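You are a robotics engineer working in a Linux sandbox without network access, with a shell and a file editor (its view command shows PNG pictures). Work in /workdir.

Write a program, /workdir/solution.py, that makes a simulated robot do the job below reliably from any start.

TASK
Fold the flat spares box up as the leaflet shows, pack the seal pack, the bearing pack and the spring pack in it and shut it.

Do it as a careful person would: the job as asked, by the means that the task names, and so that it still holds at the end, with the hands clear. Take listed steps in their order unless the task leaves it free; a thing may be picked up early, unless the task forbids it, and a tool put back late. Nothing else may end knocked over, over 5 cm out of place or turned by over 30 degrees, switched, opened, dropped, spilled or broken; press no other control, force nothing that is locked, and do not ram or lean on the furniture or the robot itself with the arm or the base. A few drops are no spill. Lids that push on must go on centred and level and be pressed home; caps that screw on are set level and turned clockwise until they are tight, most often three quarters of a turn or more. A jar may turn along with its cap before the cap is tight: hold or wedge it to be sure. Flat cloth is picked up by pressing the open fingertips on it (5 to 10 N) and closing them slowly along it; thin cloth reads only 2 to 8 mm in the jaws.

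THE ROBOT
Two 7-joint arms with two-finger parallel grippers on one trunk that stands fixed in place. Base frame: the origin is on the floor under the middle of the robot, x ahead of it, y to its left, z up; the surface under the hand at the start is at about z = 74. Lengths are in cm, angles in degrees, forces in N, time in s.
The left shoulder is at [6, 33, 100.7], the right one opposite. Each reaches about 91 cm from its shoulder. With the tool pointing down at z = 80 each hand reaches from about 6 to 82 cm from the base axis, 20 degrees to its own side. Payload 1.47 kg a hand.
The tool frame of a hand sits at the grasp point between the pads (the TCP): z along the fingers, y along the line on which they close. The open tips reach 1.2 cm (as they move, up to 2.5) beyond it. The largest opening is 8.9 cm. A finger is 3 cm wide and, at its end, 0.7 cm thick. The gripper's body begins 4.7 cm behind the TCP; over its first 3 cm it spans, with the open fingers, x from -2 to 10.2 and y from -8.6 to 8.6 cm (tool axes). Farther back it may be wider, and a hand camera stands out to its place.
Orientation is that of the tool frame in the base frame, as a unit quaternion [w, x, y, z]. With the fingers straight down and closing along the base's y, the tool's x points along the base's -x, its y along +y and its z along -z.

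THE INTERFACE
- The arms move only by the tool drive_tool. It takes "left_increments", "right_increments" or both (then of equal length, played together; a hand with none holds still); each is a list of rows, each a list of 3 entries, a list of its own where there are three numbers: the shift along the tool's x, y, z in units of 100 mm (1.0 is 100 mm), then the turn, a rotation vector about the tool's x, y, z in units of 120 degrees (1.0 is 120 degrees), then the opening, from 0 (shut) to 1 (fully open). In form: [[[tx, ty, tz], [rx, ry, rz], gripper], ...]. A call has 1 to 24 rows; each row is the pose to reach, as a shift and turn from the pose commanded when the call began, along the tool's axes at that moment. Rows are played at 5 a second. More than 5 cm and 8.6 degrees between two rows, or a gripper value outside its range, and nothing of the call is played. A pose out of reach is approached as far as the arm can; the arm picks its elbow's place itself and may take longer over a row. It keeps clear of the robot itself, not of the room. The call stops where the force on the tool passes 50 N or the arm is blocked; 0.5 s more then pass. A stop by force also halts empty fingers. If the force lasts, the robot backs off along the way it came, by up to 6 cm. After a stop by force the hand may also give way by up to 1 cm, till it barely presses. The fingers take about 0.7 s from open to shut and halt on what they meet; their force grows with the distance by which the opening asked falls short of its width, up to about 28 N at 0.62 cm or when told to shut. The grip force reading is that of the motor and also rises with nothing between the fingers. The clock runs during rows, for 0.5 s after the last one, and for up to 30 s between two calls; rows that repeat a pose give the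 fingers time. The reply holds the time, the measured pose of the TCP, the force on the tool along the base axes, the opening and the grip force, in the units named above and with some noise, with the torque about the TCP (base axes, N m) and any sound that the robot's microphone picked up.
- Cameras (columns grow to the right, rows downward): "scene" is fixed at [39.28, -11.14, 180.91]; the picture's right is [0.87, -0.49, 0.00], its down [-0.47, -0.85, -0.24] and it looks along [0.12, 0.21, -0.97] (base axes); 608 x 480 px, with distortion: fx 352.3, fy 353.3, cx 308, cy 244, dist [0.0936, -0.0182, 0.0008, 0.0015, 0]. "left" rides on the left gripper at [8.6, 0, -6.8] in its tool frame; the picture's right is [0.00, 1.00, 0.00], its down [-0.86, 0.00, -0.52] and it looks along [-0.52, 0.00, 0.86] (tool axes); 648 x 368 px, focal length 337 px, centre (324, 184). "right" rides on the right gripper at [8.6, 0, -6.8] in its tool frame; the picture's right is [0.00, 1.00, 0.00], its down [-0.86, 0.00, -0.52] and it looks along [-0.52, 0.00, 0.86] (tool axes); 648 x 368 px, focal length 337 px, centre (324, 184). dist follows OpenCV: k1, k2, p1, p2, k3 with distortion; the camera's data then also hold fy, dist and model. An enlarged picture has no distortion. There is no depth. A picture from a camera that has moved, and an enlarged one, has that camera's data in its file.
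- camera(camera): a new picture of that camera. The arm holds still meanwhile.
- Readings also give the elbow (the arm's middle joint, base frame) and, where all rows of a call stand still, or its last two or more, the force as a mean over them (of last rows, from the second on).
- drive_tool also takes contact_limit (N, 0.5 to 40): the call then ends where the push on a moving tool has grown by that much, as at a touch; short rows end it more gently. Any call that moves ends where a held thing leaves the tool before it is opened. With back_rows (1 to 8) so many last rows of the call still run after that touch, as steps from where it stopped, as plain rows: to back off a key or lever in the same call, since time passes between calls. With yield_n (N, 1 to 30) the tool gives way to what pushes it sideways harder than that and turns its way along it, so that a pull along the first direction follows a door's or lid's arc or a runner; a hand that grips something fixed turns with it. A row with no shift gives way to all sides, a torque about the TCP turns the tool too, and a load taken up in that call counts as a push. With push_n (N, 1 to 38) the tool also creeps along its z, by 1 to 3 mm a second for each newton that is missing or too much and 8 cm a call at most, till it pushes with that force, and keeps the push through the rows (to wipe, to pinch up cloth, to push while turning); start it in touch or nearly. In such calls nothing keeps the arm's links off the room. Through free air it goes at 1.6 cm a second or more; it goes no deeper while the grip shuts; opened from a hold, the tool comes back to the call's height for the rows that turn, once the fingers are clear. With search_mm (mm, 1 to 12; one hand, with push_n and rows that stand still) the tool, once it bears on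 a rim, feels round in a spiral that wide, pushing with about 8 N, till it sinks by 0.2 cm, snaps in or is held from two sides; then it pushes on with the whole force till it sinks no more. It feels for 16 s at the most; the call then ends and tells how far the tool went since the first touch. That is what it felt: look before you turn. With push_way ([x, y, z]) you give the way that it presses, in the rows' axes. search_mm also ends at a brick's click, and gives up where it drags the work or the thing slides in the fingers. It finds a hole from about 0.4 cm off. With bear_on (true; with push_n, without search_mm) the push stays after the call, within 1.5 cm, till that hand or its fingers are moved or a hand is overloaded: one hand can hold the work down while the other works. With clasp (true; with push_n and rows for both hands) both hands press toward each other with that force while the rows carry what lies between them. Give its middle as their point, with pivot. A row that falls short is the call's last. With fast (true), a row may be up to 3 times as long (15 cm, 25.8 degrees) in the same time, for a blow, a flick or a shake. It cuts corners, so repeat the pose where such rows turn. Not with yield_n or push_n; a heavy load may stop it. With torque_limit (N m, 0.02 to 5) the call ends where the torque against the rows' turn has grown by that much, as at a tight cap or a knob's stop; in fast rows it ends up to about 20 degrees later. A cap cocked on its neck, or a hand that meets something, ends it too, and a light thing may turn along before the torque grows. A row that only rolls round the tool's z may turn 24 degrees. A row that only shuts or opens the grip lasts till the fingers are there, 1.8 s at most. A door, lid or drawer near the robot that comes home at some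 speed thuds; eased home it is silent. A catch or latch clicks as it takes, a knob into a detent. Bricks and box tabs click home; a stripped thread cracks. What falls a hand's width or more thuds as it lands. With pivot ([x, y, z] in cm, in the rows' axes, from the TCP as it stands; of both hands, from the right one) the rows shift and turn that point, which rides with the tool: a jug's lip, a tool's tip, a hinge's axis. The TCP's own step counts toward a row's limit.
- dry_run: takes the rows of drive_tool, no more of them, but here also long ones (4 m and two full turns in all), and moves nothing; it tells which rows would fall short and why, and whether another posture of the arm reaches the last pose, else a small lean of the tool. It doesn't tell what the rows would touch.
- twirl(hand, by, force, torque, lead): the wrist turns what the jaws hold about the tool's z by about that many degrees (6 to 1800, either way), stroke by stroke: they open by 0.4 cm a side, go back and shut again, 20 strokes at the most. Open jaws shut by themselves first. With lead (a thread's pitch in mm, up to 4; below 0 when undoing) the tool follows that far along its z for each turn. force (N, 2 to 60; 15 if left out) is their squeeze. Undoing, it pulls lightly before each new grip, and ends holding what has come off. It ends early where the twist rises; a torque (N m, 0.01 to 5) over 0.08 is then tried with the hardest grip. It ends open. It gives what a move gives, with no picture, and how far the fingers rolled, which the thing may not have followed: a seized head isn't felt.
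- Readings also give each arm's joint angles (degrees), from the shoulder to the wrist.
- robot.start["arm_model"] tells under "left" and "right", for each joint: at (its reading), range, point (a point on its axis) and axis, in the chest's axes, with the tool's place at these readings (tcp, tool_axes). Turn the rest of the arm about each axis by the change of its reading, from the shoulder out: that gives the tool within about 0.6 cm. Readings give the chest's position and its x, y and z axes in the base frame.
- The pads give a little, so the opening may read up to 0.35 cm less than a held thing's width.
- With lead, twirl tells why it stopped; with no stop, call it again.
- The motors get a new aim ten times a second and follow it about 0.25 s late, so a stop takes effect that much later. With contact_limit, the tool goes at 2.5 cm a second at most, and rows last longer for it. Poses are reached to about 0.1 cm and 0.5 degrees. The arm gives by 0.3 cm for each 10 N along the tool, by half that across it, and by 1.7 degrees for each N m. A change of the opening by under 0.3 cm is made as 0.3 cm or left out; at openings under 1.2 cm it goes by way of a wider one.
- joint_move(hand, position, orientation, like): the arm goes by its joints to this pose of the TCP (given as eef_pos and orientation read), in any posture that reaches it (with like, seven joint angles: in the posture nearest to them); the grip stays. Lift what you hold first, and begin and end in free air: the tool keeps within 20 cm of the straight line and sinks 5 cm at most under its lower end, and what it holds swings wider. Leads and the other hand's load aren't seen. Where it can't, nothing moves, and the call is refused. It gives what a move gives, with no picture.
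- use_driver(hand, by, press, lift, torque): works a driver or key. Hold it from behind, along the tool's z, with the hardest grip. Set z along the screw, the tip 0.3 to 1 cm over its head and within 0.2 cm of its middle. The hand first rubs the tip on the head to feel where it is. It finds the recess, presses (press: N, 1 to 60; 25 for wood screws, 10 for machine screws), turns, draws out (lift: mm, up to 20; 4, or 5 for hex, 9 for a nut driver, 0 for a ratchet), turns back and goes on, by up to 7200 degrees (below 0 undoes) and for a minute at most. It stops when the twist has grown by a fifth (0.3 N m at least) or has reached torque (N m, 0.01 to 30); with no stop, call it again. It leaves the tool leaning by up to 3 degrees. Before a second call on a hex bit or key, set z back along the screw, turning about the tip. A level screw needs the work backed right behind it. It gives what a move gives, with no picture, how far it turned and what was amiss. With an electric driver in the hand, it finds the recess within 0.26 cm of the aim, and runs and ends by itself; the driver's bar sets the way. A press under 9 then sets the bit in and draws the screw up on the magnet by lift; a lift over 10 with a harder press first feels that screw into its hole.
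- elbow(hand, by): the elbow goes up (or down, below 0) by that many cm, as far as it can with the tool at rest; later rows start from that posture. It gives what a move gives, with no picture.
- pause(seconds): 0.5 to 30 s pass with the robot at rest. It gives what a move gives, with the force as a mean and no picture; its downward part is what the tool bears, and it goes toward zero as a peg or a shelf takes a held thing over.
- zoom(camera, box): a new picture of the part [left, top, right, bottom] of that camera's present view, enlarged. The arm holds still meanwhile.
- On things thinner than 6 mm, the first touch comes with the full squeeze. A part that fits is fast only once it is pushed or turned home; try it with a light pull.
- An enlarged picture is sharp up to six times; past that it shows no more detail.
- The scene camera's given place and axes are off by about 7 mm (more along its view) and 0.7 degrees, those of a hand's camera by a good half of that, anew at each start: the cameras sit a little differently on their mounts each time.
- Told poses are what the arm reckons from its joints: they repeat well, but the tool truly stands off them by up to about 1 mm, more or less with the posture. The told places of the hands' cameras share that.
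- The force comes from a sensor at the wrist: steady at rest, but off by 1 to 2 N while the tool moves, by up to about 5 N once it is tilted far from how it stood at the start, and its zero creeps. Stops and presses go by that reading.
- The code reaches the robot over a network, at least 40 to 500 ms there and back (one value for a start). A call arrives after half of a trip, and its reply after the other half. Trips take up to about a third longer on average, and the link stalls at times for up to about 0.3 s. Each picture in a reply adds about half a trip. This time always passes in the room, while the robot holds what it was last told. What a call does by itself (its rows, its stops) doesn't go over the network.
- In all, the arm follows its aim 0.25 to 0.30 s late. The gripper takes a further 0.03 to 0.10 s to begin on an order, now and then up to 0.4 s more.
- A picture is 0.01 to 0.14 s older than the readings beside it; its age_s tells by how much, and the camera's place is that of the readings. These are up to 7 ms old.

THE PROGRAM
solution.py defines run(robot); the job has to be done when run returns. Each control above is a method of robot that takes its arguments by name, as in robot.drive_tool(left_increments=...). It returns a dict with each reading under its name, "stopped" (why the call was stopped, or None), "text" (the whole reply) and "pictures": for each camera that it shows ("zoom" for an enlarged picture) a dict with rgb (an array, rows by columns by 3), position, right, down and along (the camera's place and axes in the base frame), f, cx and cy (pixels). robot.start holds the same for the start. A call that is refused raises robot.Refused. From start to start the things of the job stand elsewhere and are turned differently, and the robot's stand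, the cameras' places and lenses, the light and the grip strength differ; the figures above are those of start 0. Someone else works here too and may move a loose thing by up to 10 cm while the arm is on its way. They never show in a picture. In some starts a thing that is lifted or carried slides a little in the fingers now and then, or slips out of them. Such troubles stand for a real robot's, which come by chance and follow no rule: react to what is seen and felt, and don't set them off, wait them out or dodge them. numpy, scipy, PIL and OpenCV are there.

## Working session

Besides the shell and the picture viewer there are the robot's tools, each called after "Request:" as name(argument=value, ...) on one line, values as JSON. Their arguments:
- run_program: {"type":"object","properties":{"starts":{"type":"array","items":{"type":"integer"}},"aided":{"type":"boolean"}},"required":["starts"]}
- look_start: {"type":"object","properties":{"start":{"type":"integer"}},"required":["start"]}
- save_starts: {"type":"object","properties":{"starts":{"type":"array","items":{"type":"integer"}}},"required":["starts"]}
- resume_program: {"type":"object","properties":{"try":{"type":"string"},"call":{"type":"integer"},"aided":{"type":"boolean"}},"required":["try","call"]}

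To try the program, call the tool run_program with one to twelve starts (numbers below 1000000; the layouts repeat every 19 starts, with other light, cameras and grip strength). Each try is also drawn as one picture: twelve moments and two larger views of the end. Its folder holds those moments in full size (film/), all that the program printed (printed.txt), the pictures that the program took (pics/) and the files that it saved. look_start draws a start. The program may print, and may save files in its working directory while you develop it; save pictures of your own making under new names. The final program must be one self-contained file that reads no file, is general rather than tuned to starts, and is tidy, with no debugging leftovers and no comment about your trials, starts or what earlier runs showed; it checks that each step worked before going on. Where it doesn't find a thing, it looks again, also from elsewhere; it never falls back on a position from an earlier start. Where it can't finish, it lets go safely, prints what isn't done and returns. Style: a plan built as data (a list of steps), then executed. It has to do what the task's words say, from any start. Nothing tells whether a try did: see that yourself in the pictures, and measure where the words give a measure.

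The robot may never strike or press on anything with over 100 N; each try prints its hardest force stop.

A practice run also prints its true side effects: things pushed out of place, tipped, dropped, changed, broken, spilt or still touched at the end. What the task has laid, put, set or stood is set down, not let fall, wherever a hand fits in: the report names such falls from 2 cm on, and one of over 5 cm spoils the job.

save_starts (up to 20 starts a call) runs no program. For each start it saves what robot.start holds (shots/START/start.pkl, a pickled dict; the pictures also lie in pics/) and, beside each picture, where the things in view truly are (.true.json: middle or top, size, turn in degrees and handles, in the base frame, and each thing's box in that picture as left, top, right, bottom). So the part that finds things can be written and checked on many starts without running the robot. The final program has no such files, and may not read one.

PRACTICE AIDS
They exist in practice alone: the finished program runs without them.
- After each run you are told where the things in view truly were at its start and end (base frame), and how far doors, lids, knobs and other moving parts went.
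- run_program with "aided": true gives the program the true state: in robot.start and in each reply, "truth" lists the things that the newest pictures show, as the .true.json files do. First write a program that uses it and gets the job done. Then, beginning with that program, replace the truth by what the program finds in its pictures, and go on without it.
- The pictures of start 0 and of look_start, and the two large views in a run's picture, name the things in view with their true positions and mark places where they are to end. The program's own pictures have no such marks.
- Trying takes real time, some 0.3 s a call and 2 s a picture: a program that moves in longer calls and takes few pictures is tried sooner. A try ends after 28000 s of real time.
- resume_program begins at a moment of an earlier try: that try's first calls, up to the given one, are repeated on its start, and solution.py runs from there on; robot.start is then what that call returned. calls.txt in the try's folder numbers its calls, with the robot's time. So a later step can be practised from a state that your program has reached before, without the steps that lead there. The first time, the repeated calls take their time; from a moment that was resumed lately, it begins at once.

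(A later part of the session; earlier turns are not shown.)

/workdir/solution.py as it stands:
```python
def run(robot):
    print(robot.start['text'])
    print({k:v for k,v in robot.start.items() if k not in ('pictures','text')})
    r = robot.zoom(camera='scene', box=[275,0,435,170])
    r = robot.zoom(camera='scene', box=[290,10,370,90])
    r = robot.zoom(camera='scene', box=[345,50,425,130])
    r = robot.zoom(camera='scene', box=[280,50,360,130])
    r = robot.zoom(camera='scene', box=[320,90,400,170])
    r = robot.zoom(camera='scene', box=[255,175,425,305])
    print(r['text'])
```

View /tmp/a.png

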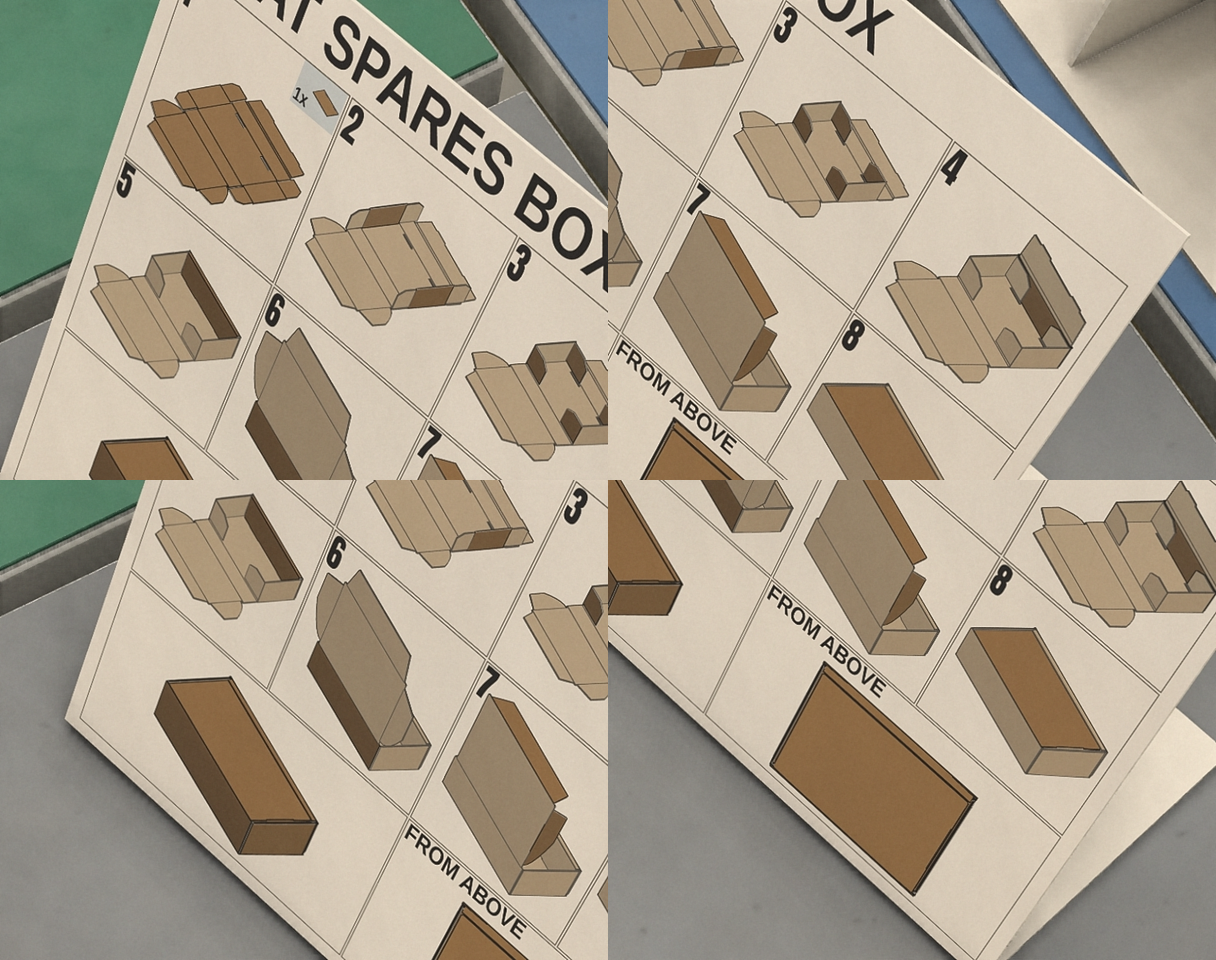

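View /tmp/s0.png

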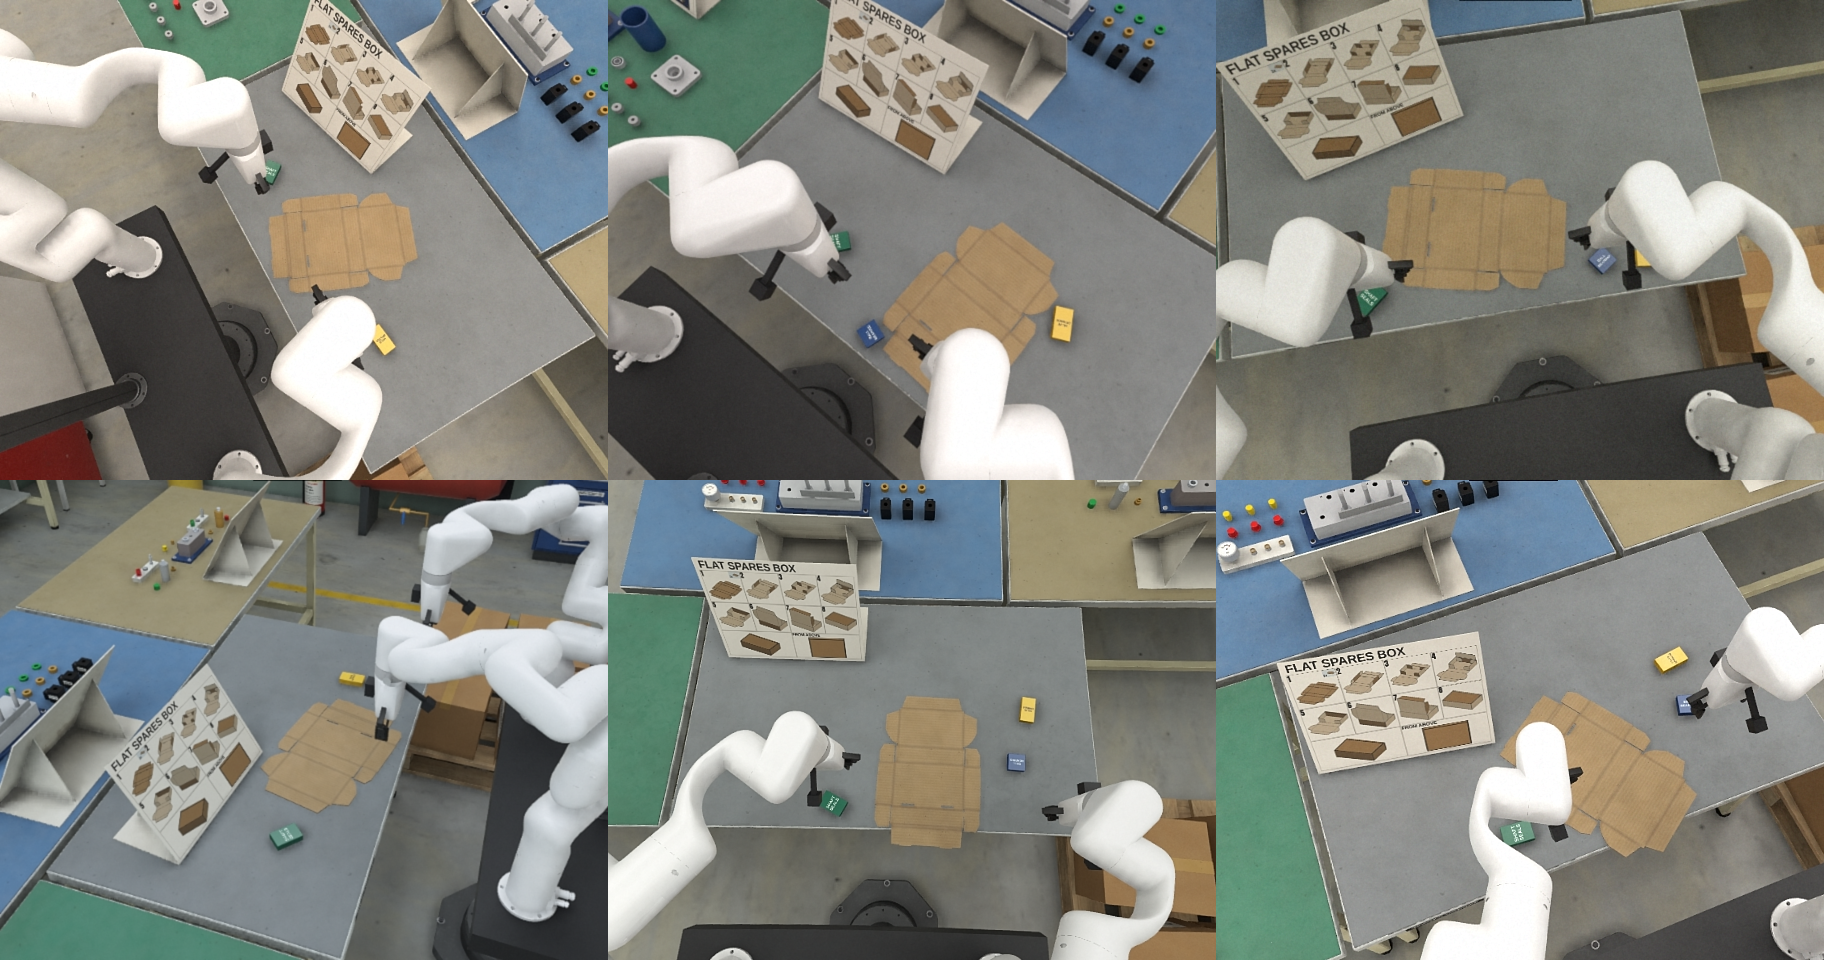

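View /tmp/s6.png

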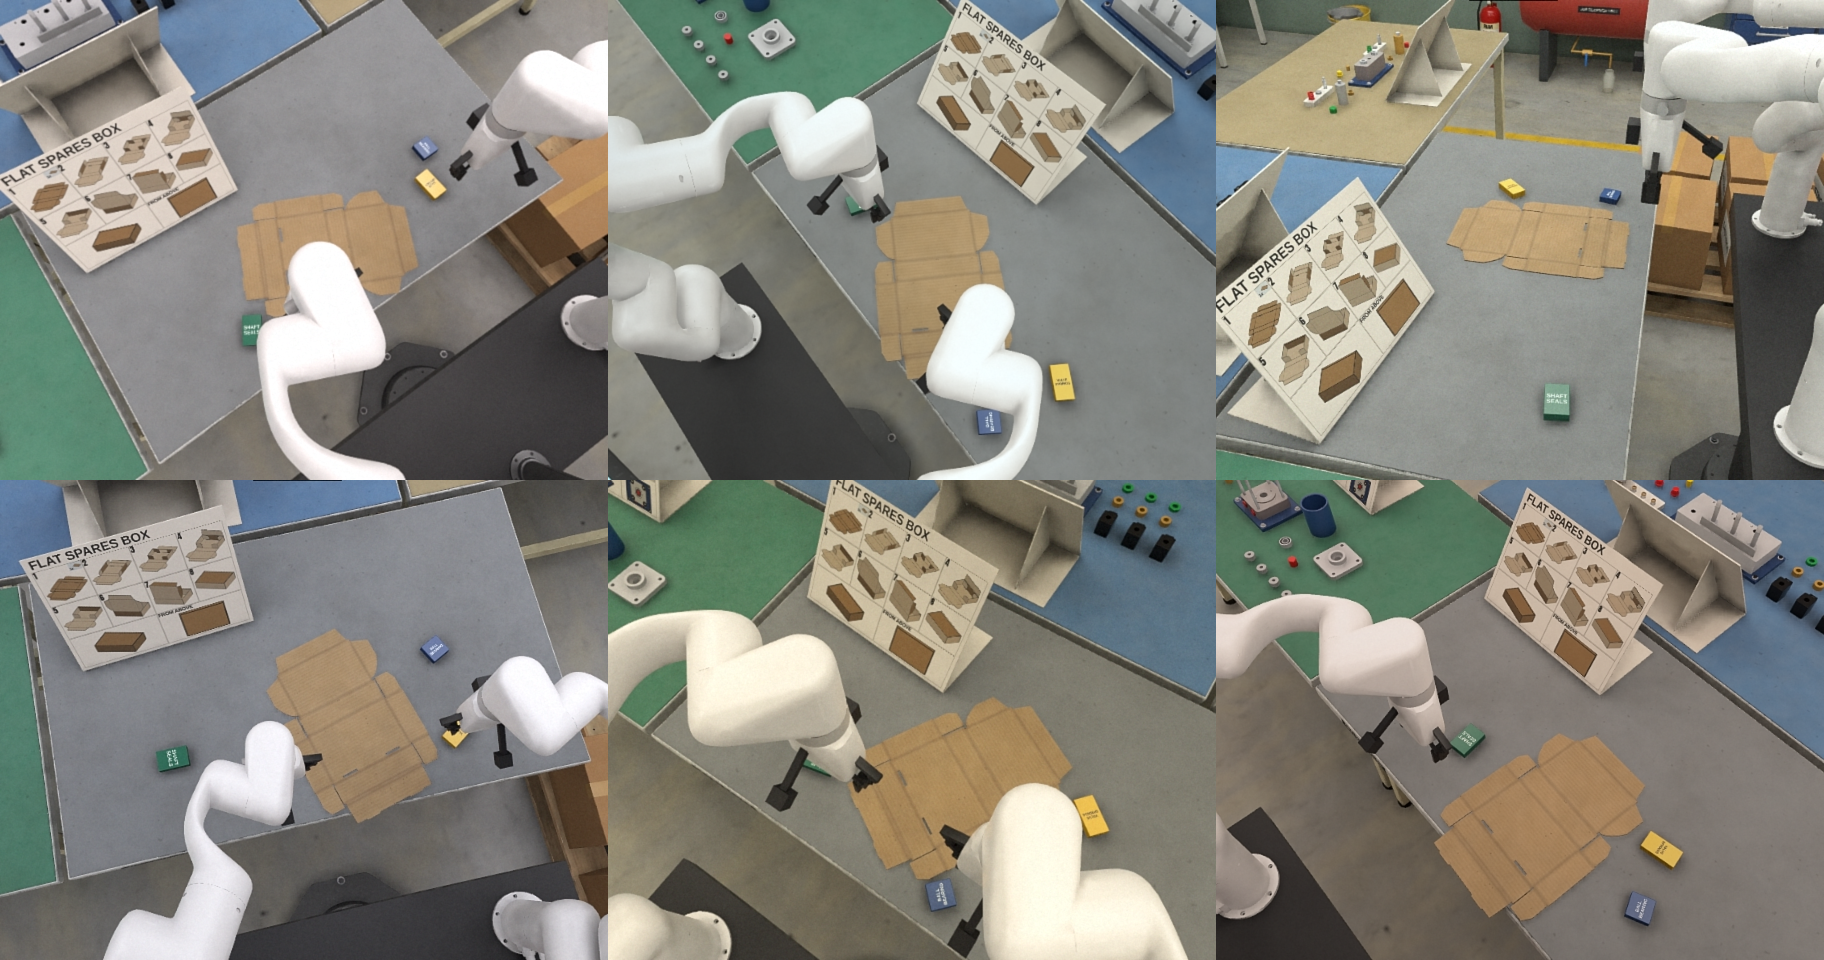

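View /tmp/s12.png

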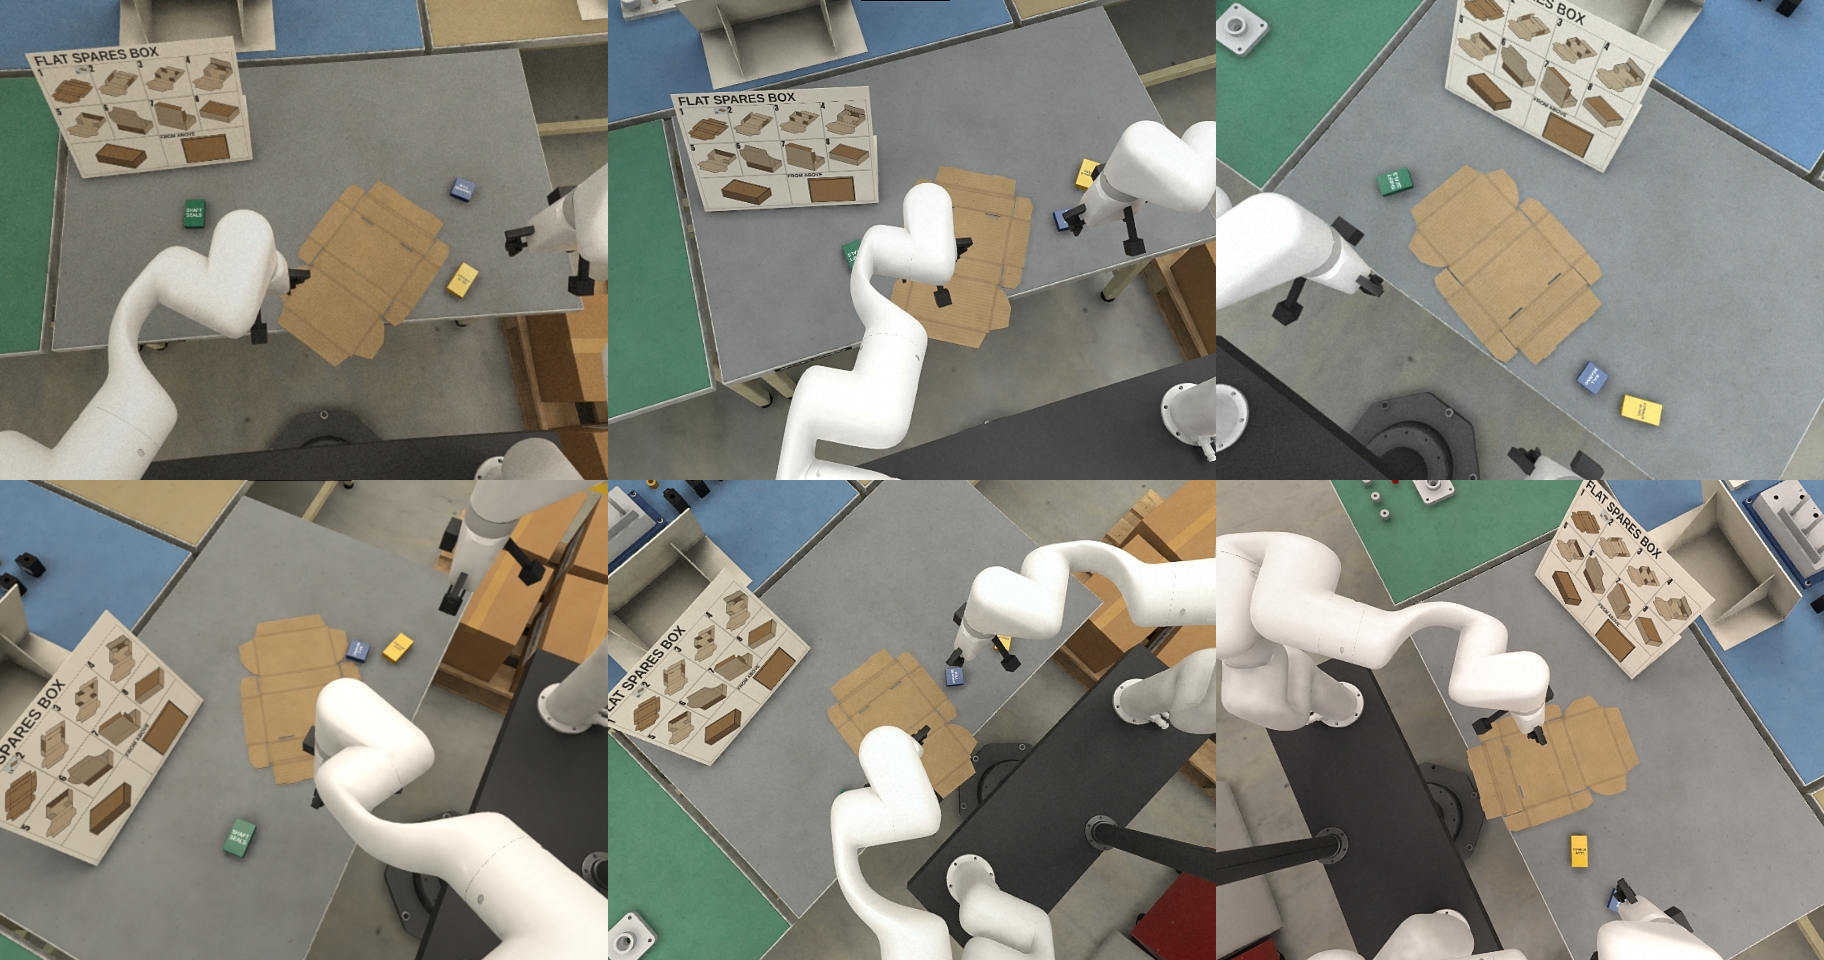

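```bash
cd /workdir; python3 -c "
import json,pickle,glob
for s in range(19):
    T={}
    for f in glob.glob(f'shots/{s}/pics/*.true.json'):
        for t in json.load(open(f))['things']: T[t['name']]=t
    d=pickle.load(open(f'shots/{s}/start.pkl','rb'))
    b=T['flat spares box']
    print(s,b['centre'],b['size'],b['yaw'],'|',[(n[:4],T[n]['centre'][:2],T[n]['yaw'],T[n]['size']) for n in ('seal pack','bearing pack','spring pack') if n in T], 'cam',d['pictures']['scene']['position'], d['chest position'])
    if s==0 or s==2: print(list(T))
"
```

```text
0 [56.6, 10.1, 74.1] [20.3, 12.8, 0.3] -113.0 | [('seal', [52.6, 38.3], -52.0, [4.6, 7.0, 1.8]), ('bear', [48.0, -8.1], -16.0, [4.8, 4.8, 1.8]), ('spri', [56.1, -22.4], -174.0, [4.0, 7.5, 1.8])] cam [ 39.28 -11.14 180.91] [0.01, -0.0, 100.7]
['flat spares box', 'seal pack', 'flat spares box inside', 'bearing pack', 'spring pack', 'flat spares box left front ear', 'flat spares box inner wall', 'flat spares box wall top', 'flat spares box front wall', 'flat spares box left side', 'flat spares box right side', 'flat spares box right front ear', 'flat spares box right back ear', 'flat spares box left back ear', 'flat spares box right lid wing', 'flat spares box back wall']
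1 [51.3, -21.4, 74.1] [20.3, 12.8, 0.3] -93.0 | [('seal', [48.0, 14.8], -129.0, [4.6, 7.0, 1.8]), ('bear', [36.3, -6.6], 71.0, [4.8, 4.8, 1.8]), ('spri', [65.9, -40.2], 115.0, [4.0, 7.5, 1.8])] cam [ 32.58 -23.99 182.72] [-0.01, -0.01, 100.7]
2 [58.1, 18.1, 74.1] [20.3, 12.8, 0.3] 168.0 | [('seal', [44.3, 39.5], -139.0, [4.6, 7.0, 1.8]), ('bear', [44.6, -15.8], -55.0, [4.8, 4.8, 1.8]), ('spri', [43.3, -27.6], -7.0, [4.0, 7.5, 1.8])] cam [ 27.33   5.96 185.38] [0.01, -0.01, 100.69]
['flat spares box', 'seal pack', 'flat spares box inside', 'bearing pack', 'spring pack', 'flat spares box right front ear', 'flat spares box right side', 'flat spares box lid flap', 'flat spares box right lid wing', 'flat spares box front wall', 'flat spares box wall top', 'flat spares box lid', 'flat spares box inner wall', 'flat spares box right back ear', 'flat spares box left lid wing', 'flat spares box back wall']
3 [60.0, -3.1, 74.1] [20.3, 12.8, 0.3] -12.0 | [('seal', [62.6, 35.1], -43.0, [4.6, 7.0, 1.8]), ('bear', [51.0, -28.3], -31.0, [4.8, 4.8, 1.8]), ('spri', [64.1, -31.3], -89.0, [4.0, 7.5, 1.8])] cam [ 26.07 128.02 199.6 ] [0.01, -0.01, 100.72]
4 [53.5, -15.4, 74.1] [20.3, 12.8, 0.3] -92.0 | [('seal', [47.8, 11.5], -27.0, [4.6, 7.0, 1.8]), ('bear', [60.9, -40.7], 86.0, [4.8, 4.8, 1.8]), ('spri', [77.0, -44.8], 82.0, [4.0, 7.5, 1.8])] cam [ 37.82 -11.9  191.28] [0.01, -0.0, 100.69]
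5 [57.4, -5.0, 74.1] [20.3, 12.8, 0.3] 124.0 | [('seal', [46.1, 15.2], -5.0, [4.6, 7.0, 1.8]), ('bear', [60.8, -35.2], -108.0, [4.8, 4.8, 1.8]), ('spri', [73.5, -37.0], 8.0, [4.0, 7.5, 1.8])] cam [ 11.67  26.89 217.29] [0.0, -0.01, 100.7]
6 [57.3, 12.3, 74.1] [20.3, 12.8, 0.3] 155.0 | [('seal', [48.7, 34.0], -121.0, [4.6, 7.0, 1.8]), ('bear', [63.1, -29.8], -178.0, [4.8, 4.8, 1.8]), ('spri', [54.1, -24.4], 94.0, [4.0, 7.5, 1.8])] cam [ 32.98  29.16 185.73] [-0.0, -0.01, 100.69]
7 [47.3, 8.9, 74.1] [20.3, 12.8, 0.3] -32.0 | [('seal', [47.8, 41.2], -107.0, [4.6, 7.0, 1.8]), ('bear', [38.6, -17.7], 56.0, [4.8, 4.8, 1.8]), ('spri', [56.4, -21.1], -33.0, [4.0, 7.5, 1.8])] cam [ 19.22 -21.21 209.49] [-0.0, 0.01, 100.7]
8 [58.6, -14.8, 74.1] [20.3, 12.8, 0.3] -88.0 | [('seal', [49.6, 36.9], -170.0, [4.6, 7.0, 1.8]), ('bear', [48.6, -35.7], -99.0, [4.8, 4.8, 1.8]), ('spri', [75.6, -33.5], -133.0, [4.0, 7.5, 1.8])] cam [ 36.42 114.11 166.4 ] [-0.01, -0.01, 100.69]
9 [52.1, -8.7, 74.1] [20.3, 12.8, 0.3] -75.0 | [('seal', [57.2, 34.2], -180.0, [4.6, 7.0, 1.8]), ('bear', [69.6, -31.3], -63.0, [4.8, 4.8, 1.8]), ('spri', [49.2, -31.5], 35.0, [4.0, 7.5, 1.8])] cam [ 24.04   9.85 217.95] [-0.01, -0.01, 100.68]
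10 [54.8, 12.9, 74.1] [20.3, 12.8, 0.3] -120.0 | [('seal', [46.0, 37.0], -168.0, [4.6, 7.0, 1.8]), ('bear', [37.6, 1.6], 47.0, [4.8, 4.8, 1.8]), ('spri', [66.6, -14.8], 140.0, [4.0, 7.5, 1.8])] cam [ 23.42  -2.43 177.12] [-0.01, -0.0, 100.71]
11 [54.4, 5.1, 74.1] [20.3, 12.8, 0.3] -93.0 | [('seal', [58.8, 29.8], 98.0, [4.6, 7.0, 1.8]), ('bear', [60.4, -21.6], 26.0, [4.8, 4.8, 1.8]), ('spri', [72.3, -16.5], -169.0, [4.0, 7.5, 1.8])] cam [ 21.54 -31.24 195.49] [-0.0, -0.01, 100.7]
12 [57.9, -12.9, 74.1] [20.3, 12.8, 0.3] 49.0 | [('seal', [70.8, 29.4], -94.0, [4.6, 7.0, 1.8]), ('bear', [72.1, -36.7], -119.0, [4.8, 4.8, 1.8]), ('spri', [49.4, -32.5], 50.0, [4.0, 7.5, 1.8])] cam [ 23.83   6.23 186.05] [-0.0, 0.01, 100.71]
13 [59.3, -1.1, 74.1] [20.3, 12.8, 0.3] 61.0 | [('seal', [60.9, 25.5], 96.0, [4.6, 7.0, 1.8]), ('bear', [55.1, -25.0], -5.0, [4.8, 4.8, 1.8]), ('spri', [64.7, -34.4], -128.0, [4.0, 7.5, 1.8])] cam [  5.28  26.81 212.79] [-0.0, 0.01, 100.69]
14 [63.3, 0.6, 74.1] [20.3, 12.8, 0.3] -13.0 | [('seal', [64.6, 35.1], 55.0, [4.6, 7.0, 1.8]), ('bear', [55.0, -24.2], 179.0, [4.8, 4.8, 1.8]), ('spri', [55.6, -35.5], 21.0, [4.0, 7.5, 1.8])] cam [ 49.58  -9.76 184.07] [-0.01, -0.01, 100.69]
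15 [59.7, -4.9, 74.1] [20.3, 12.8, 0.3] -143.0 | [('seal', [58.6, 27.8], -174.0, [4.6, 7.0, 1.8]), ('bear', [55.4, -25.3], 97.0, [4.8, 4.8, 1.8]), ('spri', [46.9, -30.5], -14.0, [4.0, 7.5, 1.8])] cam [ 37.75  36.34 177.11] [0.0, 0.02, 100.69]
16 [51.6, 16.2, 74.1] [20.3, 12.8, 0.3] 82.0 | [('seal', [42.5, 41.0], -66.0, [4.6, 7.0, 1.8]), ('bear', [46.4, -3.4], 140.0, [4.8, 4.8, 1.8]), ('spri', [44.4, -21.2], -146.0, [4.0, 7.5, 1.8])] cam [ 33.51  24.38 184.69] [0.01, 0.01, 100.71]
17 [45.2, -6.6, 74.1] [20.3, 12.8, 0.3] -100.0 | [('seal', [46.6, 21.1], 58.0, [4.6, 7.0, 1.8]), ('bear', [47.8, -46.2], 38.0, [4.8, 4.8, 1.8]), ('spri', [44.8, -31.1], 152.0, [4.0, 7.5, 1.8])] cam [ 36.51 -15.98 185.11] [-0.0, 0.02, 100.69]
18 [53.0, -3.6, 74.1] [20.3, 12.8, 0.3] -157.0 | [('seal', [45.5, 19.9], 44.0, [4.6, 7.0, 1.8]), ('bear', [58.3, -41.7], 163.0, [4.8, 4.8, 1.8]), ('spri', [81.3, -31.8], 82.0, [4.0, 7.5, 1.8])] cam [ 48.84  76.1  147.86] [0.02, -0.0, 100.71]
```

```bash
cd /workdir; pip list 2>/dev/null | head -40; python3 -c "
import json,pickle,glob,numpy as np
from collections import defaultdict
A=defaultdict(list)
for s in range(19):
    T={}
    for f in glob.glob(f'shots/{s}/pics/*.true.json'):
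        for t in json.load(open(f))['things']: T[t['name']]=t
    b=T['flat spares box']; c=np.array(b['centre'][:2]); a=np.radians(b['yaw'])
    R=np.array([[np.cos(a),np.sin(a)],[-np.sin(a),np.cos(a)]])
    for n,t in T.items():
        if 'pivot' in t:
            A[n].append(np.r_[R@(np.array(t['pivot'][:2])-c),R@(np.array(t['centre'][:2])-c),R@np.array(t['axis'][:2]), R@(np.array(t['handles'][0][:2])-c) if 'handles' in t else [0,0], t['pivot'][2], t['shut_open']])
np.set_printoptions(precision=2,suppress=True,linewidth=200)
for n in sorted(A): print(n[16:].ljust(16),len(A[n]),np.mean(A[n],0))
print(pickle.load(open('shots/0/start.pkl','rb')).keys())
"
```

```text
back wall        18 [-0.02  6.4  -0.01  8.82  1.    0.    0.    0.   74.1  90.    0.  ]
front wall       19 [-0.01 -6.43 -0.01 -8.83 -1.   -0.    0.    0.   74.1  90.    0.  ]
inner wall       14 [ -0.01 -11.86  -0.01 -14.24  -1.    -0.    -0.01 -15.83  74.1   90.     0.  ]
left back ear    17 [-12.64   6.06 -12.57   8.76   1.     0.   -11.61  10.8   74.1   90.     0.  ]
left front ear   16 [-12.63  -6.07 -12.54  -9.    -1.    -0.   -11.59 -11.27  74.1   90.     0.  ]
left lid wing    13 [ -9.74  17.12 -11.51  17.39  -0.     1.   -12.94  18.52  74.1   90.     0.  ]
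left side        17 [-10.17  -0.02 -12.59  -0.02  -0.     1.     0.     0.    74.1   90.     0.  ]
lid              12 [-0.03 11.2  -0.01 17.11  1.    0.    0.    0.   74.1  90.    0.  ]
lid flap         10 [-0.03 23.01 -0.03 24.97  1.    0.    0.01 26.2  74.1  90.    0.  ]
right back ear   14 [12.61  6.09 12.52  8.79  1.    0.   12.09 10.83 74.1  90.    0.  ]
right front ear  14 [ 12.63  -6.04  12.54  -8.97  -1.    -0.    12.13 -11.26  74.1   90.     0.  ]
right lid wing   12 [ 9.68 17.13 11.46 17.4   0.   -1.   12.89 18.53 74.1  90.    0.  ]
right side       16 [10.14  0.02 12.55  0.    0.   -1.    0.    0.   74.1  90.    0.  ]
wall top         15 [  0.   -11.22  -0.   -11.57  -1.    -0.     0.     0.    74.1   90.     0.  ]
dict_keys(['stopped', 'text', 't', 'left_eef_pos', 'left_orientation', 'left_ft_force', 'left_torque', 'left_finger_gap', 'left_grasp_force', 'left_joint angles', 'left_elbow', 'right_eef_pos', 'right_orientation', 'right_ft_force', 'right_torque', 'right_finger_gap', 'right_grasp_force', 'right_joint angles', 'right_elbow', 'chest position', 'chest axes', 'pictures', 'arm_model'])
```

```bash
mkdir -p /workdir/dev; cd /workdir/dev; cat > lib0.py << 'EOF'
import math
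import numpy as np
import cv2
from scipy.spatial.transform import Rotation as Rot
np.set_printoptions(precision=2, suppress=True, linewidth=200)
HANDS = ('left', 'right')
MAX_GAP = 8.9

def unit(v):
    v = np.asarray(v, float)
    return v / np.linalg.norm(v)

def turn(axis, deg):
    return Rot.from_rotvec(unit(axis) * math.radians(deg)).as_matrix()

def frame(z, y):
    z = unit(z)
    y = unit(np.asarray(y, float) - z * np.dot(y, z))
    return np.column_stack([np.cross(y, z), y, z])

DOWN = frame([0, 0, -1], [0, 1, 0])

class Pose:
    def __init__(s, p, R, g):
        s.p, s.R, s.g = np.array(p, float), np.array(R, float), float(g)
    def mix(s, o, t):
        rv = Rot.from_matrix(s.R.T @ o.R).as_rotvec()
        return Pose(s.p + (o.p - s.p) * t, s.R @ Rot.from_rotvec(rv * t).as_matrix(), s.g + (o.g - s.g) * t)
    def gap_to(s, o):
        return np.linalg.norm(o.p - s.p), math.degrees(Rot.from_matrix(s.R.T @ o.R).magnitude())
    def moved(s, d, g=None):
        return Pose(s.p + np.asarray(d, float), s.R, s.g if g is None else g)

class Rig:
    def __init__(s, robot):
        s.robot = robot
        s.last = robot.start
        s.truth = {}
        s.note(robot.start)
        s.cmd = {h: s.measured(h) for h in HANDS}
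        s.n = 0
    def note(s, r):
        s.last = r
        for t in r.get('truth') or []:
            s.truth[t['name'].replace('flat spares box ', '')] = t
    def call(s, name, **kw):
        r = getattr(s.robot, name)(**kw)
        s.n += 1
        s.note(r) if 'left_eef_pos' in r else None
        return r
    def measured(s, h):
        r = s.last
        w, x, y, z = r[h + '_orientation']
        return Pose(r[h + '_eef_pos'], Rot.from_quat([x, y, z, w]).as_matrix(), r[h + '_finger_gap'])
    def force(s, h):
        return np.array(s.last[h + '_ft_force'])
    def sync(s, h):
        m = s.measured(h)
        s.cmd[h] = Pose(m.p, m.R, s.cmd[h].g)
    def rows(s, h, poses):
        c = s.cmd[h]
        return [[(c.R.T @ (q.p - c.p) / 10).tolist(),
                 (np.degrees(Rot.from_matrix(c.R.T @ q.R).as_rotvec()) / 120).tolist(),
                 float(np.clip(q.g / MAX_GAP, 0, 1))] for q in poses]
    def go(s, left=None, right=None, step=4.0, ang=8.0, **kw):
        ways = {h: (w if isinstance(w, list) else [w]) for h, w in (('left', left), ('right', right)) if w is not None}
        n = max(len(w) for w in ways.values())
        path = {h: [] for h in ways}
        at = {h: s.cmd[h] for h in ways}
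        for i in range(n):
            to = {h: w[min(i, len(w) - 1)] for h, w in ways.items()}
            k = max(1, *(math.ceil(max(d / step, a / ang) - 1e-6) for d, a in (at[h].gap_to(to[h]) for h in ways)))
            for h in ways:
                path[h] += [at[h].mix(to[h], (j + 1) / k) for j in range(k)]
            at = to
        total = len(next(iter(path.values())))
        for i in range(0, total, 24):
            part = {h: p[i:i + 24] for h, p in path.items()}
            r = s.call('drive_tool', **{h + '_increments': s.rows(h, p) for h, p in part.items()}, **kw)
            for h, p in part.items():
                s.cmd[h] = p[-1]
            if r['stopped']:
                for h in part:
                    s.sync(h)
                print('   stopped:', r['stopped'])
                return r
        return r
    def jump(s, h, pose, like=None):
        x, y, z, w = Rot.from_matrix(pose.R).as_quat()
        kw = {} if like is None else {'like': list(map(float, like))}
        r = s.call('joint_move', hand=h, position=pose.p.tolist(), orientation=[w, x, y, z], **kw)
        s.sync(h)
        return r
    def show(s, tag=''):
        r = s.last
        print(f"[{s.n}] {tag} t={r['t']}", *[f"{h[0]}: {np.array(r[h+'_eef_pos'])} err {np.array(r[h+'_eef_pos'])-s.cmd[h].p} F{s.force(h)} g{r[h+'_finger_gap']}" for h in HANDS])
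    def angles(s, look=True):
        if look:
            r = s.robot.camera(camera='scene'); s.n += 1
            s.note(r) if 'left_eef_pos' in r else [s.truth.__setitem__(t['name'].replace('flat spares box ', ''), t) for t in r.get('truth') or []]
        b = s.truth['flat spares box']
        print('    t', s.last['t'], 'box', b['centre'], b['yaw'], b['tilt'], {''.join(w[0] for w in k.split()) if k not in ('lid',) else k: v['now'] for k, v in s.truth.items() if 'now' in v and abs(v['now']) > 0.5})
    def boxframe(s):
        b = s.truth['flat spares box']
        return np.array([b['centre'][0], b['centre'][1], 74.0]), turn([0, 0, 1], b['yaw'])
EOF
cat > e1.py << 'EOF'
def run(robot):
    g = Rig(robot)
    r = g.go(left=Pose([50,22,95],DOWN,0), right=Pose([50,-22,95],DOWN,0))
    print(r['text']); print(r.keys(), r['pictures'].keys())
    g.show()
    # right camera looks at left gripper
    Rr = frame([0,1,-0.45],[1,0,0]); Rr = Rr if Rr[2,0]>0 else frame([0,1,-0.45],[-1,0,0])
    r = g.go(left=Pose([50,12,92],DOWN,0), right=Pose([50,-14,92],frame([0,1,-0.3],[1,0,0]),8.9))
    g.show(); print(r['text'])
    g.call('camera', camera='right')
    r = g.go(left=Pose([50,12,92],turn([0,0,1],90)@DOWN,0))
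    g.call('camera', camera='right')
    r = g.go(left=Pose([50,12,92],turn([0,0,1],90)@DOWN,8.9))
    g.call('camera', camera='right')
    r = g.go(left=Pose([50,12,92],turn([0,0,1],90)@DOWN,3))
    r=g.call('camera', camera='right')
    print(r['text'], r.keys())
    g.go(left=Pose([45,28,80],DOWN,0))
    g.go(left=Pose([45,28,75],DOWN,0), contact_limit=3, step=0.5)
    g.show(); print(g.last['text'])
    g.call('pause', seconds=1); g.show()
    g.go(left=Pose([45,28,80],DOWN,0))
    g.show()
EOF
cat > mk.sh << 'EOF'
#!/bin/bash
cd /workdir/dev; cat "$@" > ../solution.py
EOF
chmod +x mk.sh; ./mk.sh lib0.py e1.py
```

```text
(no output)
```

Request:
run_program(starts=[11], aided=true)

```text
start 11: the program ran to its end; ended at 26 s after 13 calls; force stops 0; side effects: none; picture: runs/003_start11/film.png
truly, at the start (base frame, cm): flat spares box middle [54.4, 5.1, 74.1], turned -93.0 degrees; seal pack middle [58.8, 29.8, 74.9], turned 98.0 degrees; flat spares box inside top [54.6, 5.1, 74.3], turned -93.0 degrees; bearing pack middle [60.4, -21.6, 74.9], turned 26.0 degrees; spring pack middle [72.3, -16.5, 74.9], turned -169.0 degrees; flat spares box left front ear middle [46.1, 18.1, 74.1], turned to -0.0 degrees (shut 90.0, open 0.0); flat spares box left side middle [55.1, 17.6, 74.1], turned to 0.0 degrees (shut 90.0, open 0.0); flat spares box front wall middle [45.6, 5.6, 74.1], turned to -0.0 degrees (shut 90.0, open 0.0); flat spares box wall top middle [42.9, 5.7, 74.1], turned to -0.0 degrees (shut 90.0, open 0.0); flat spares box inner wall middle [40.2, 5.9, 74.1], turned to -0.0 degrees (shut 90.0, open 0.0); flat spares box left back ear middle [63.9, 17.1, 74.1], turned to 0.0 degrees (shut 90.0, open 0.0); flat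 spares box back wall middle [63.2, 4.6, 74.1], turned to -0.0 degrees (shut 90.0, open 0.0); flat spares box left lid wing middle [72.4, 15.6, 74.1], turned to 0.0 degrees (shut 90.0, open 0.0); flat spares box right front ear middle [44.8, -6.9, 74.1], turned to -0.0 degrees (shut 90.0, open 0.0); flat spares box right side middle [53.7, -7.4, 74.1], turned to 0.0 degrees (shut 90.0, open 0.0); flat spares box lid middle [71.5, 4.2, 74.1], turned to -0.0 degrees (shut 90.0, open 0.0)
truly, at the end (base frame, cm): flat spares box middle [54.4, 5.1, 74.1], turned -93.0 degrees; seal pack middle [58.8, 29.8, 74.9], turned 98.0 degrees; flat spares box inside top [54.6, 5.1, 74.3], turned -93.0 degrees; bearing pack middle [60.4, -21.6, 74.9], turned 26.0 degrees; spring pack middle [72.3, -16.5, 74.9], turned -169.0 degrees; flat spares box left front ear middle [46.1, 18.1, 74.1], turned to -0.0 degrees (shut 90.0, open 0.0); flat spares box left side middle [55.1, 17.6, 74.1], turned to 0.0 degrees (shut 90.0, open 0.0); flat spares box right side middle [53.7, -7.4, 74.1], turned to 0.0 degrees (shut 90.0, open 0.0); flat spares box right front ear middle [44.8, -6.9, 74.1], turned to -0.0 degrees (shut 90.0, open 0.0); flat spares box right back ear middle [62.5, -7.9, 74.1], turned to 0.0 degrees (shut 90.0, open 0.0); flat spares box left back ear middle [63.9, 17.1, 74.1], turned to 0.0 degrees (shut 90.0, open 0.0); flat spares box wall top middle [42.9, 5.7, 74.1], turned to -0.0 degrees (shut 90.0, open 0.0); flat spares box front wall middle [45.6, 5.6, 74.1], turned to -0.0 degrees (shut 90.0, open 0.0); flat spares box inner wall middle [40.2, 5.9, 74.1], turned to -0.0 degrees (shut 90.0, open 0.0); flat spares box right lid wing middle [71.2, -7.3, 74.1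], turned to 0.0 degrees (shut 90.0, open 0.0); flat spares box back wall middle [63.2, 4.6, 74.1], turned to -0.0 degrees (shut 90.0, open 0.0)
truly, parts that move: flat spares box left front ear turns from 90 (shut) to 0 (open) degrees: -0 at the start, -0 to -0 on the way, -0 at the end; flat spares box left side turns from 90 (shut) to 0 (open) degrees: 0 at the start, 0 to 0 on the way, 0 at the end; flat spares box front wall turns from 90 (shut) to 0 (open) degrees: -0 at the start, -0 to -0 on the way, -0 at the end; flat spares box wall top turns from 90 (shut) to 0 (open) degrees: -0 at the start, -0 to -0 on the way, -0 at the end; flat spares box inner wall turns from 90 (shut) to 0 (open) degrees: -0 at the start, -0 to -0 on the way, -0 at the end; flat spares box left back ear turns from 90 (shut) to 0 (open) degrees: 0 at the start, 0 to 0 on the way, 0 at the end; flat spares box back wall turns from 90 (shut) to 0 (open) degrees: -0 at the start, -0 to -0 on the way, -0 at the end; flat spares box left lid wing turns from 90 (shut) to 0 (open) degrees: 0 at the start, 0 to 0 on the way, 0 at the end
.07  95.  ] err [-0.01 -0.07  0.  ] F[-0.5 -0.4  0.2] g0.0
[2]  t=6.0 l: [49.97 16.98 93.45] err [-0.03  4.98  1.45] F[-0.1 -0.6 -0.3] g0.0 r: [ 49.84 -18.72  93.61] err [-0.16 -4.72  1.61] F[-0.5 -0.2 -0.2] g4.44
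t: 6.0
left_eef_pos: [49.97, 16.98, 93.45]
left_orientation: [-0.002, 0.001, 1.0, -0.001]
left_ft_force: [-0.1, -0.6, -0.3]
left_torque: [0.09, -0.01, 0.0]
left_finger_gap: 0.0
left_grasp_force: 22.7
left_joint angles: [89.1, 5.1, -70.5, 120.3, 5.9, 58.2, -164.5]
left_elbow: [11.0, 28.7, 129.71]
right_eef_pos: [49.84, -18.72, 93.61]
right_orientation: [-0.205, 0.274, 0.917, 0.207]
right_ft_force: [-0.5, -0.2, -0.2]
right_torque: [0.03, -0.05, -0.04]
right_finger_gap: 4.44
right_grasp_force: 0.0
right_joint angles: [-114.9, -79.6, 71.7, 106.6, 87.7, 136.0, 175.0]
right_elbow: [22.51, -9.19, 107.59]
right hand out of reach, approached as far as the arm can: row 7 (row 7: joint 7 at its end (1 is at the shoulder); short by 0.7 cm and 8.0 degrees)
left joints allow a turn about the tool's z of: [10.0, -360.0]
right joints allow a turn about the tool's z of: [0.0, -350.0]
chest position: [-0.0, -0.01, 100.7]
chest axes: [[1.0, 0.0, 0.0], [0.0, 1.0, 0.0], [0.0, 0.0, 1.0]]
taken dict_keys(['stopped', 'text', 'taken', 'truth', 'pictures'])
[11]  t=22.3 l: [44.97 32.99 76.44] err [-0.03  4.99  1.44] F[-0.1  0.  -0.1] g0.0 r: [ 49.86 -18.68  93.63] err [-0.14 -4.68  1.63] F[-0.8 -0.1 -0.3] g4.44
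t: 22.3
left_eef_pos: [44.97, 32.99, 76.44]
left_orientation: [0.0, 0.0, 1.0, 0.002]
left_ft_force: [-0.1, 0.0, -0.1]
left_torque: [0.01, -0.01, -0.01]
left_finger_gap: 0.0
left_grasp_force: 21.3
left_joint angles: [118.7, -18.4, -122.4, 144.1, -32.9, 29.8, -155.8]
left_elbow: [15.6, 41.28, 127.58]
right_eef_pos: [49.86, -18.68, 93.63]
right_orientation: [-0.205, 0.273, 0.917, 0.206]
right_ft_force: [-0.8, -0.1, -0.3]
right_torque: [0.03, -0.09, -0.06]
right_finger_gap: 4.44
right_grasp_force: 0.2
right_joint angles: [-114.9, -79.5, 71.8, 106.5, 87.7, 135.9, 175.1]
right_elbow: [22.5, -9.2, 107.71]
left joints allow a turn about the tool's z of: [40.0, -350.0]
chest position: [-0.0, -0.01, 100.7]
chest axes: [[1.0, 0.0, 0.0], [0.0, 1.0, 0.0], [0.0, 0.0, 1.0]]
[12]  t=24.2 l: [44.98 32.99 76.46] err [-0.02  4.99  1.46] F[-0.2 -0.1 -0.1] g0.0 r: [ 49.86 -18.68  93.63] err [-0.14 -4.68  1.63] F[-0.9 -0.1 -0.1] g4.44
[13]  t=25.6 l: [45.03 32.98 81.49] err [0.03 4.98 1.49] F[ 0.3 -0.1 -0.1] g0.0 r: [ 49.86 -18.68  93.63] err [-0.14 -4.68  1.63] F[-0.6 -0.1  0. ] g4.44
```

```bash
cd /workdir; head -c 2000 runs/003_start11/printed.txt; cat runs/003_start11/calls.txt; ls runs/003_start11/pics
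```

```text
t: 3.3
left_eef_pos: [50.04, 22.04, 95.04]
left_orientation: [-0.002, 0.0, 1.0, -0.002]
left_ft_force: [-0.2, -0.4, -0.3]
left_torque: [0.06, -0.03, 0.0]
left_finger_gap: 0.0
left_grasp_force: 22.9
left_joint angles: [87.0, -6.0, -71.4, 121.8, -6.2, 60.4, -161.2]
left_elbow: [10.89, 34.59, 130.0]
right_eef_pos: [49.99, -22.07, 95.0]
right_orientation: [0.0, 0.002, 1.0, 0.0]
right_ft_force: [-0.5, -0.4, 0.2]
right_torque: [0.06, -0.09, -0.01]
right_finger_gap: 0.0
right_grasp_force: 21.5
right_joint angles: [-74.8, -21.8, 81.8, 121.2, 24.1, 64.3, 175.5]
right_elbow: [8.41, -21.8, 128.2]
left joints allow a turn about the tool's z of: [50.0, -340.0]
right joints allow a turn about the tool's z of: [20.0, -360.0]
chest position: [0.01, -0.02, 100.7]
chest axes: [[1.0, 0.0001, 0.0], [-0.0001, 1.0, 0.0001], [0.0, -0.0001, 1.0]]
dict_keys(['stopped', 'text', 't', 'left_eef_pos', 'left_orientation', 'left_ft_force', 'left_torque', 'left_finger_gap', 'left_grasp_force', 'left_joint angles', 'left_elbow', 'right_eef_pos', 'right_orientation', 'right_ft_force', 'right_torque', 'right_finger_gap', 'right_grasp_force', 'right_joint angles', 'right_elbow', "left joints allow a turn about the tool's z of", "right joints allow a turn about the tool's z of", 'chest position', 'chest axes', 'truth', 'pictures']) dict_keys([])
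[1]  t=3.3 l: [50.04 22.04 95.04] err [0.04 0.04 0.04] F[-0.2 -0.4 -0.3] g0.0 r: [ 49.99 -22.07  95.  ] err [-0.01 -0.07  0.  ] F[-0.5 -0.4  0.2] g0.0
[2]  t=6.0 l: [49.97 16.98 93.45] err [-0.03  4.98  1.45] F[-0.1 -0.6 -0.3] g0.0 r: [ 49.84 -18.72  93.61] err [-0.16 -4.72  1.61] F[-0.5 -0.2 -0.2] g4.44
t: 6.0
left_eef_pos: [49.97, 16.98, 93.45]
left_orientation: [-0.002, 0.001, 1.0, -0.001]
left_ft_force: [-0.1, -0.6, -0.3]
left_torque: [0.09, -0.01, 0.0]
left_finger_gap: 0.0
left_grasp_force: 22.7
left_joint angles: [89.1, 5.1, -70.5, 120.3, 5.9, 58.2, -164.5]
left_elbow: [11.0, 28.7, 129.71]
right_eef_pos: [49.84, -18.72, 93.61]
right_orientation: [-0.205, 1 3.3 s drive_tool
2 6.0 s drive_tool
3 6.5 s camera
4 10.0 s drive_tool
5 10.4 s camera
6 12.4 s drive_tool
7 12.8 s camera
8 14.8 s drive_tool
9 15.2 s camera
10 19.3 s drive_tool
11 22.3 s drive_tool
12 24.2 s pause
13 25.6 s drive_tool
000_left.json
000_left.png
000_right.json
000_right.png
000_scene.json
000_scene.png
004_right.json
004_right.png
006_right.json
006_right.png
009_right.json
009_right.png
011_right.json
011_right.png
```

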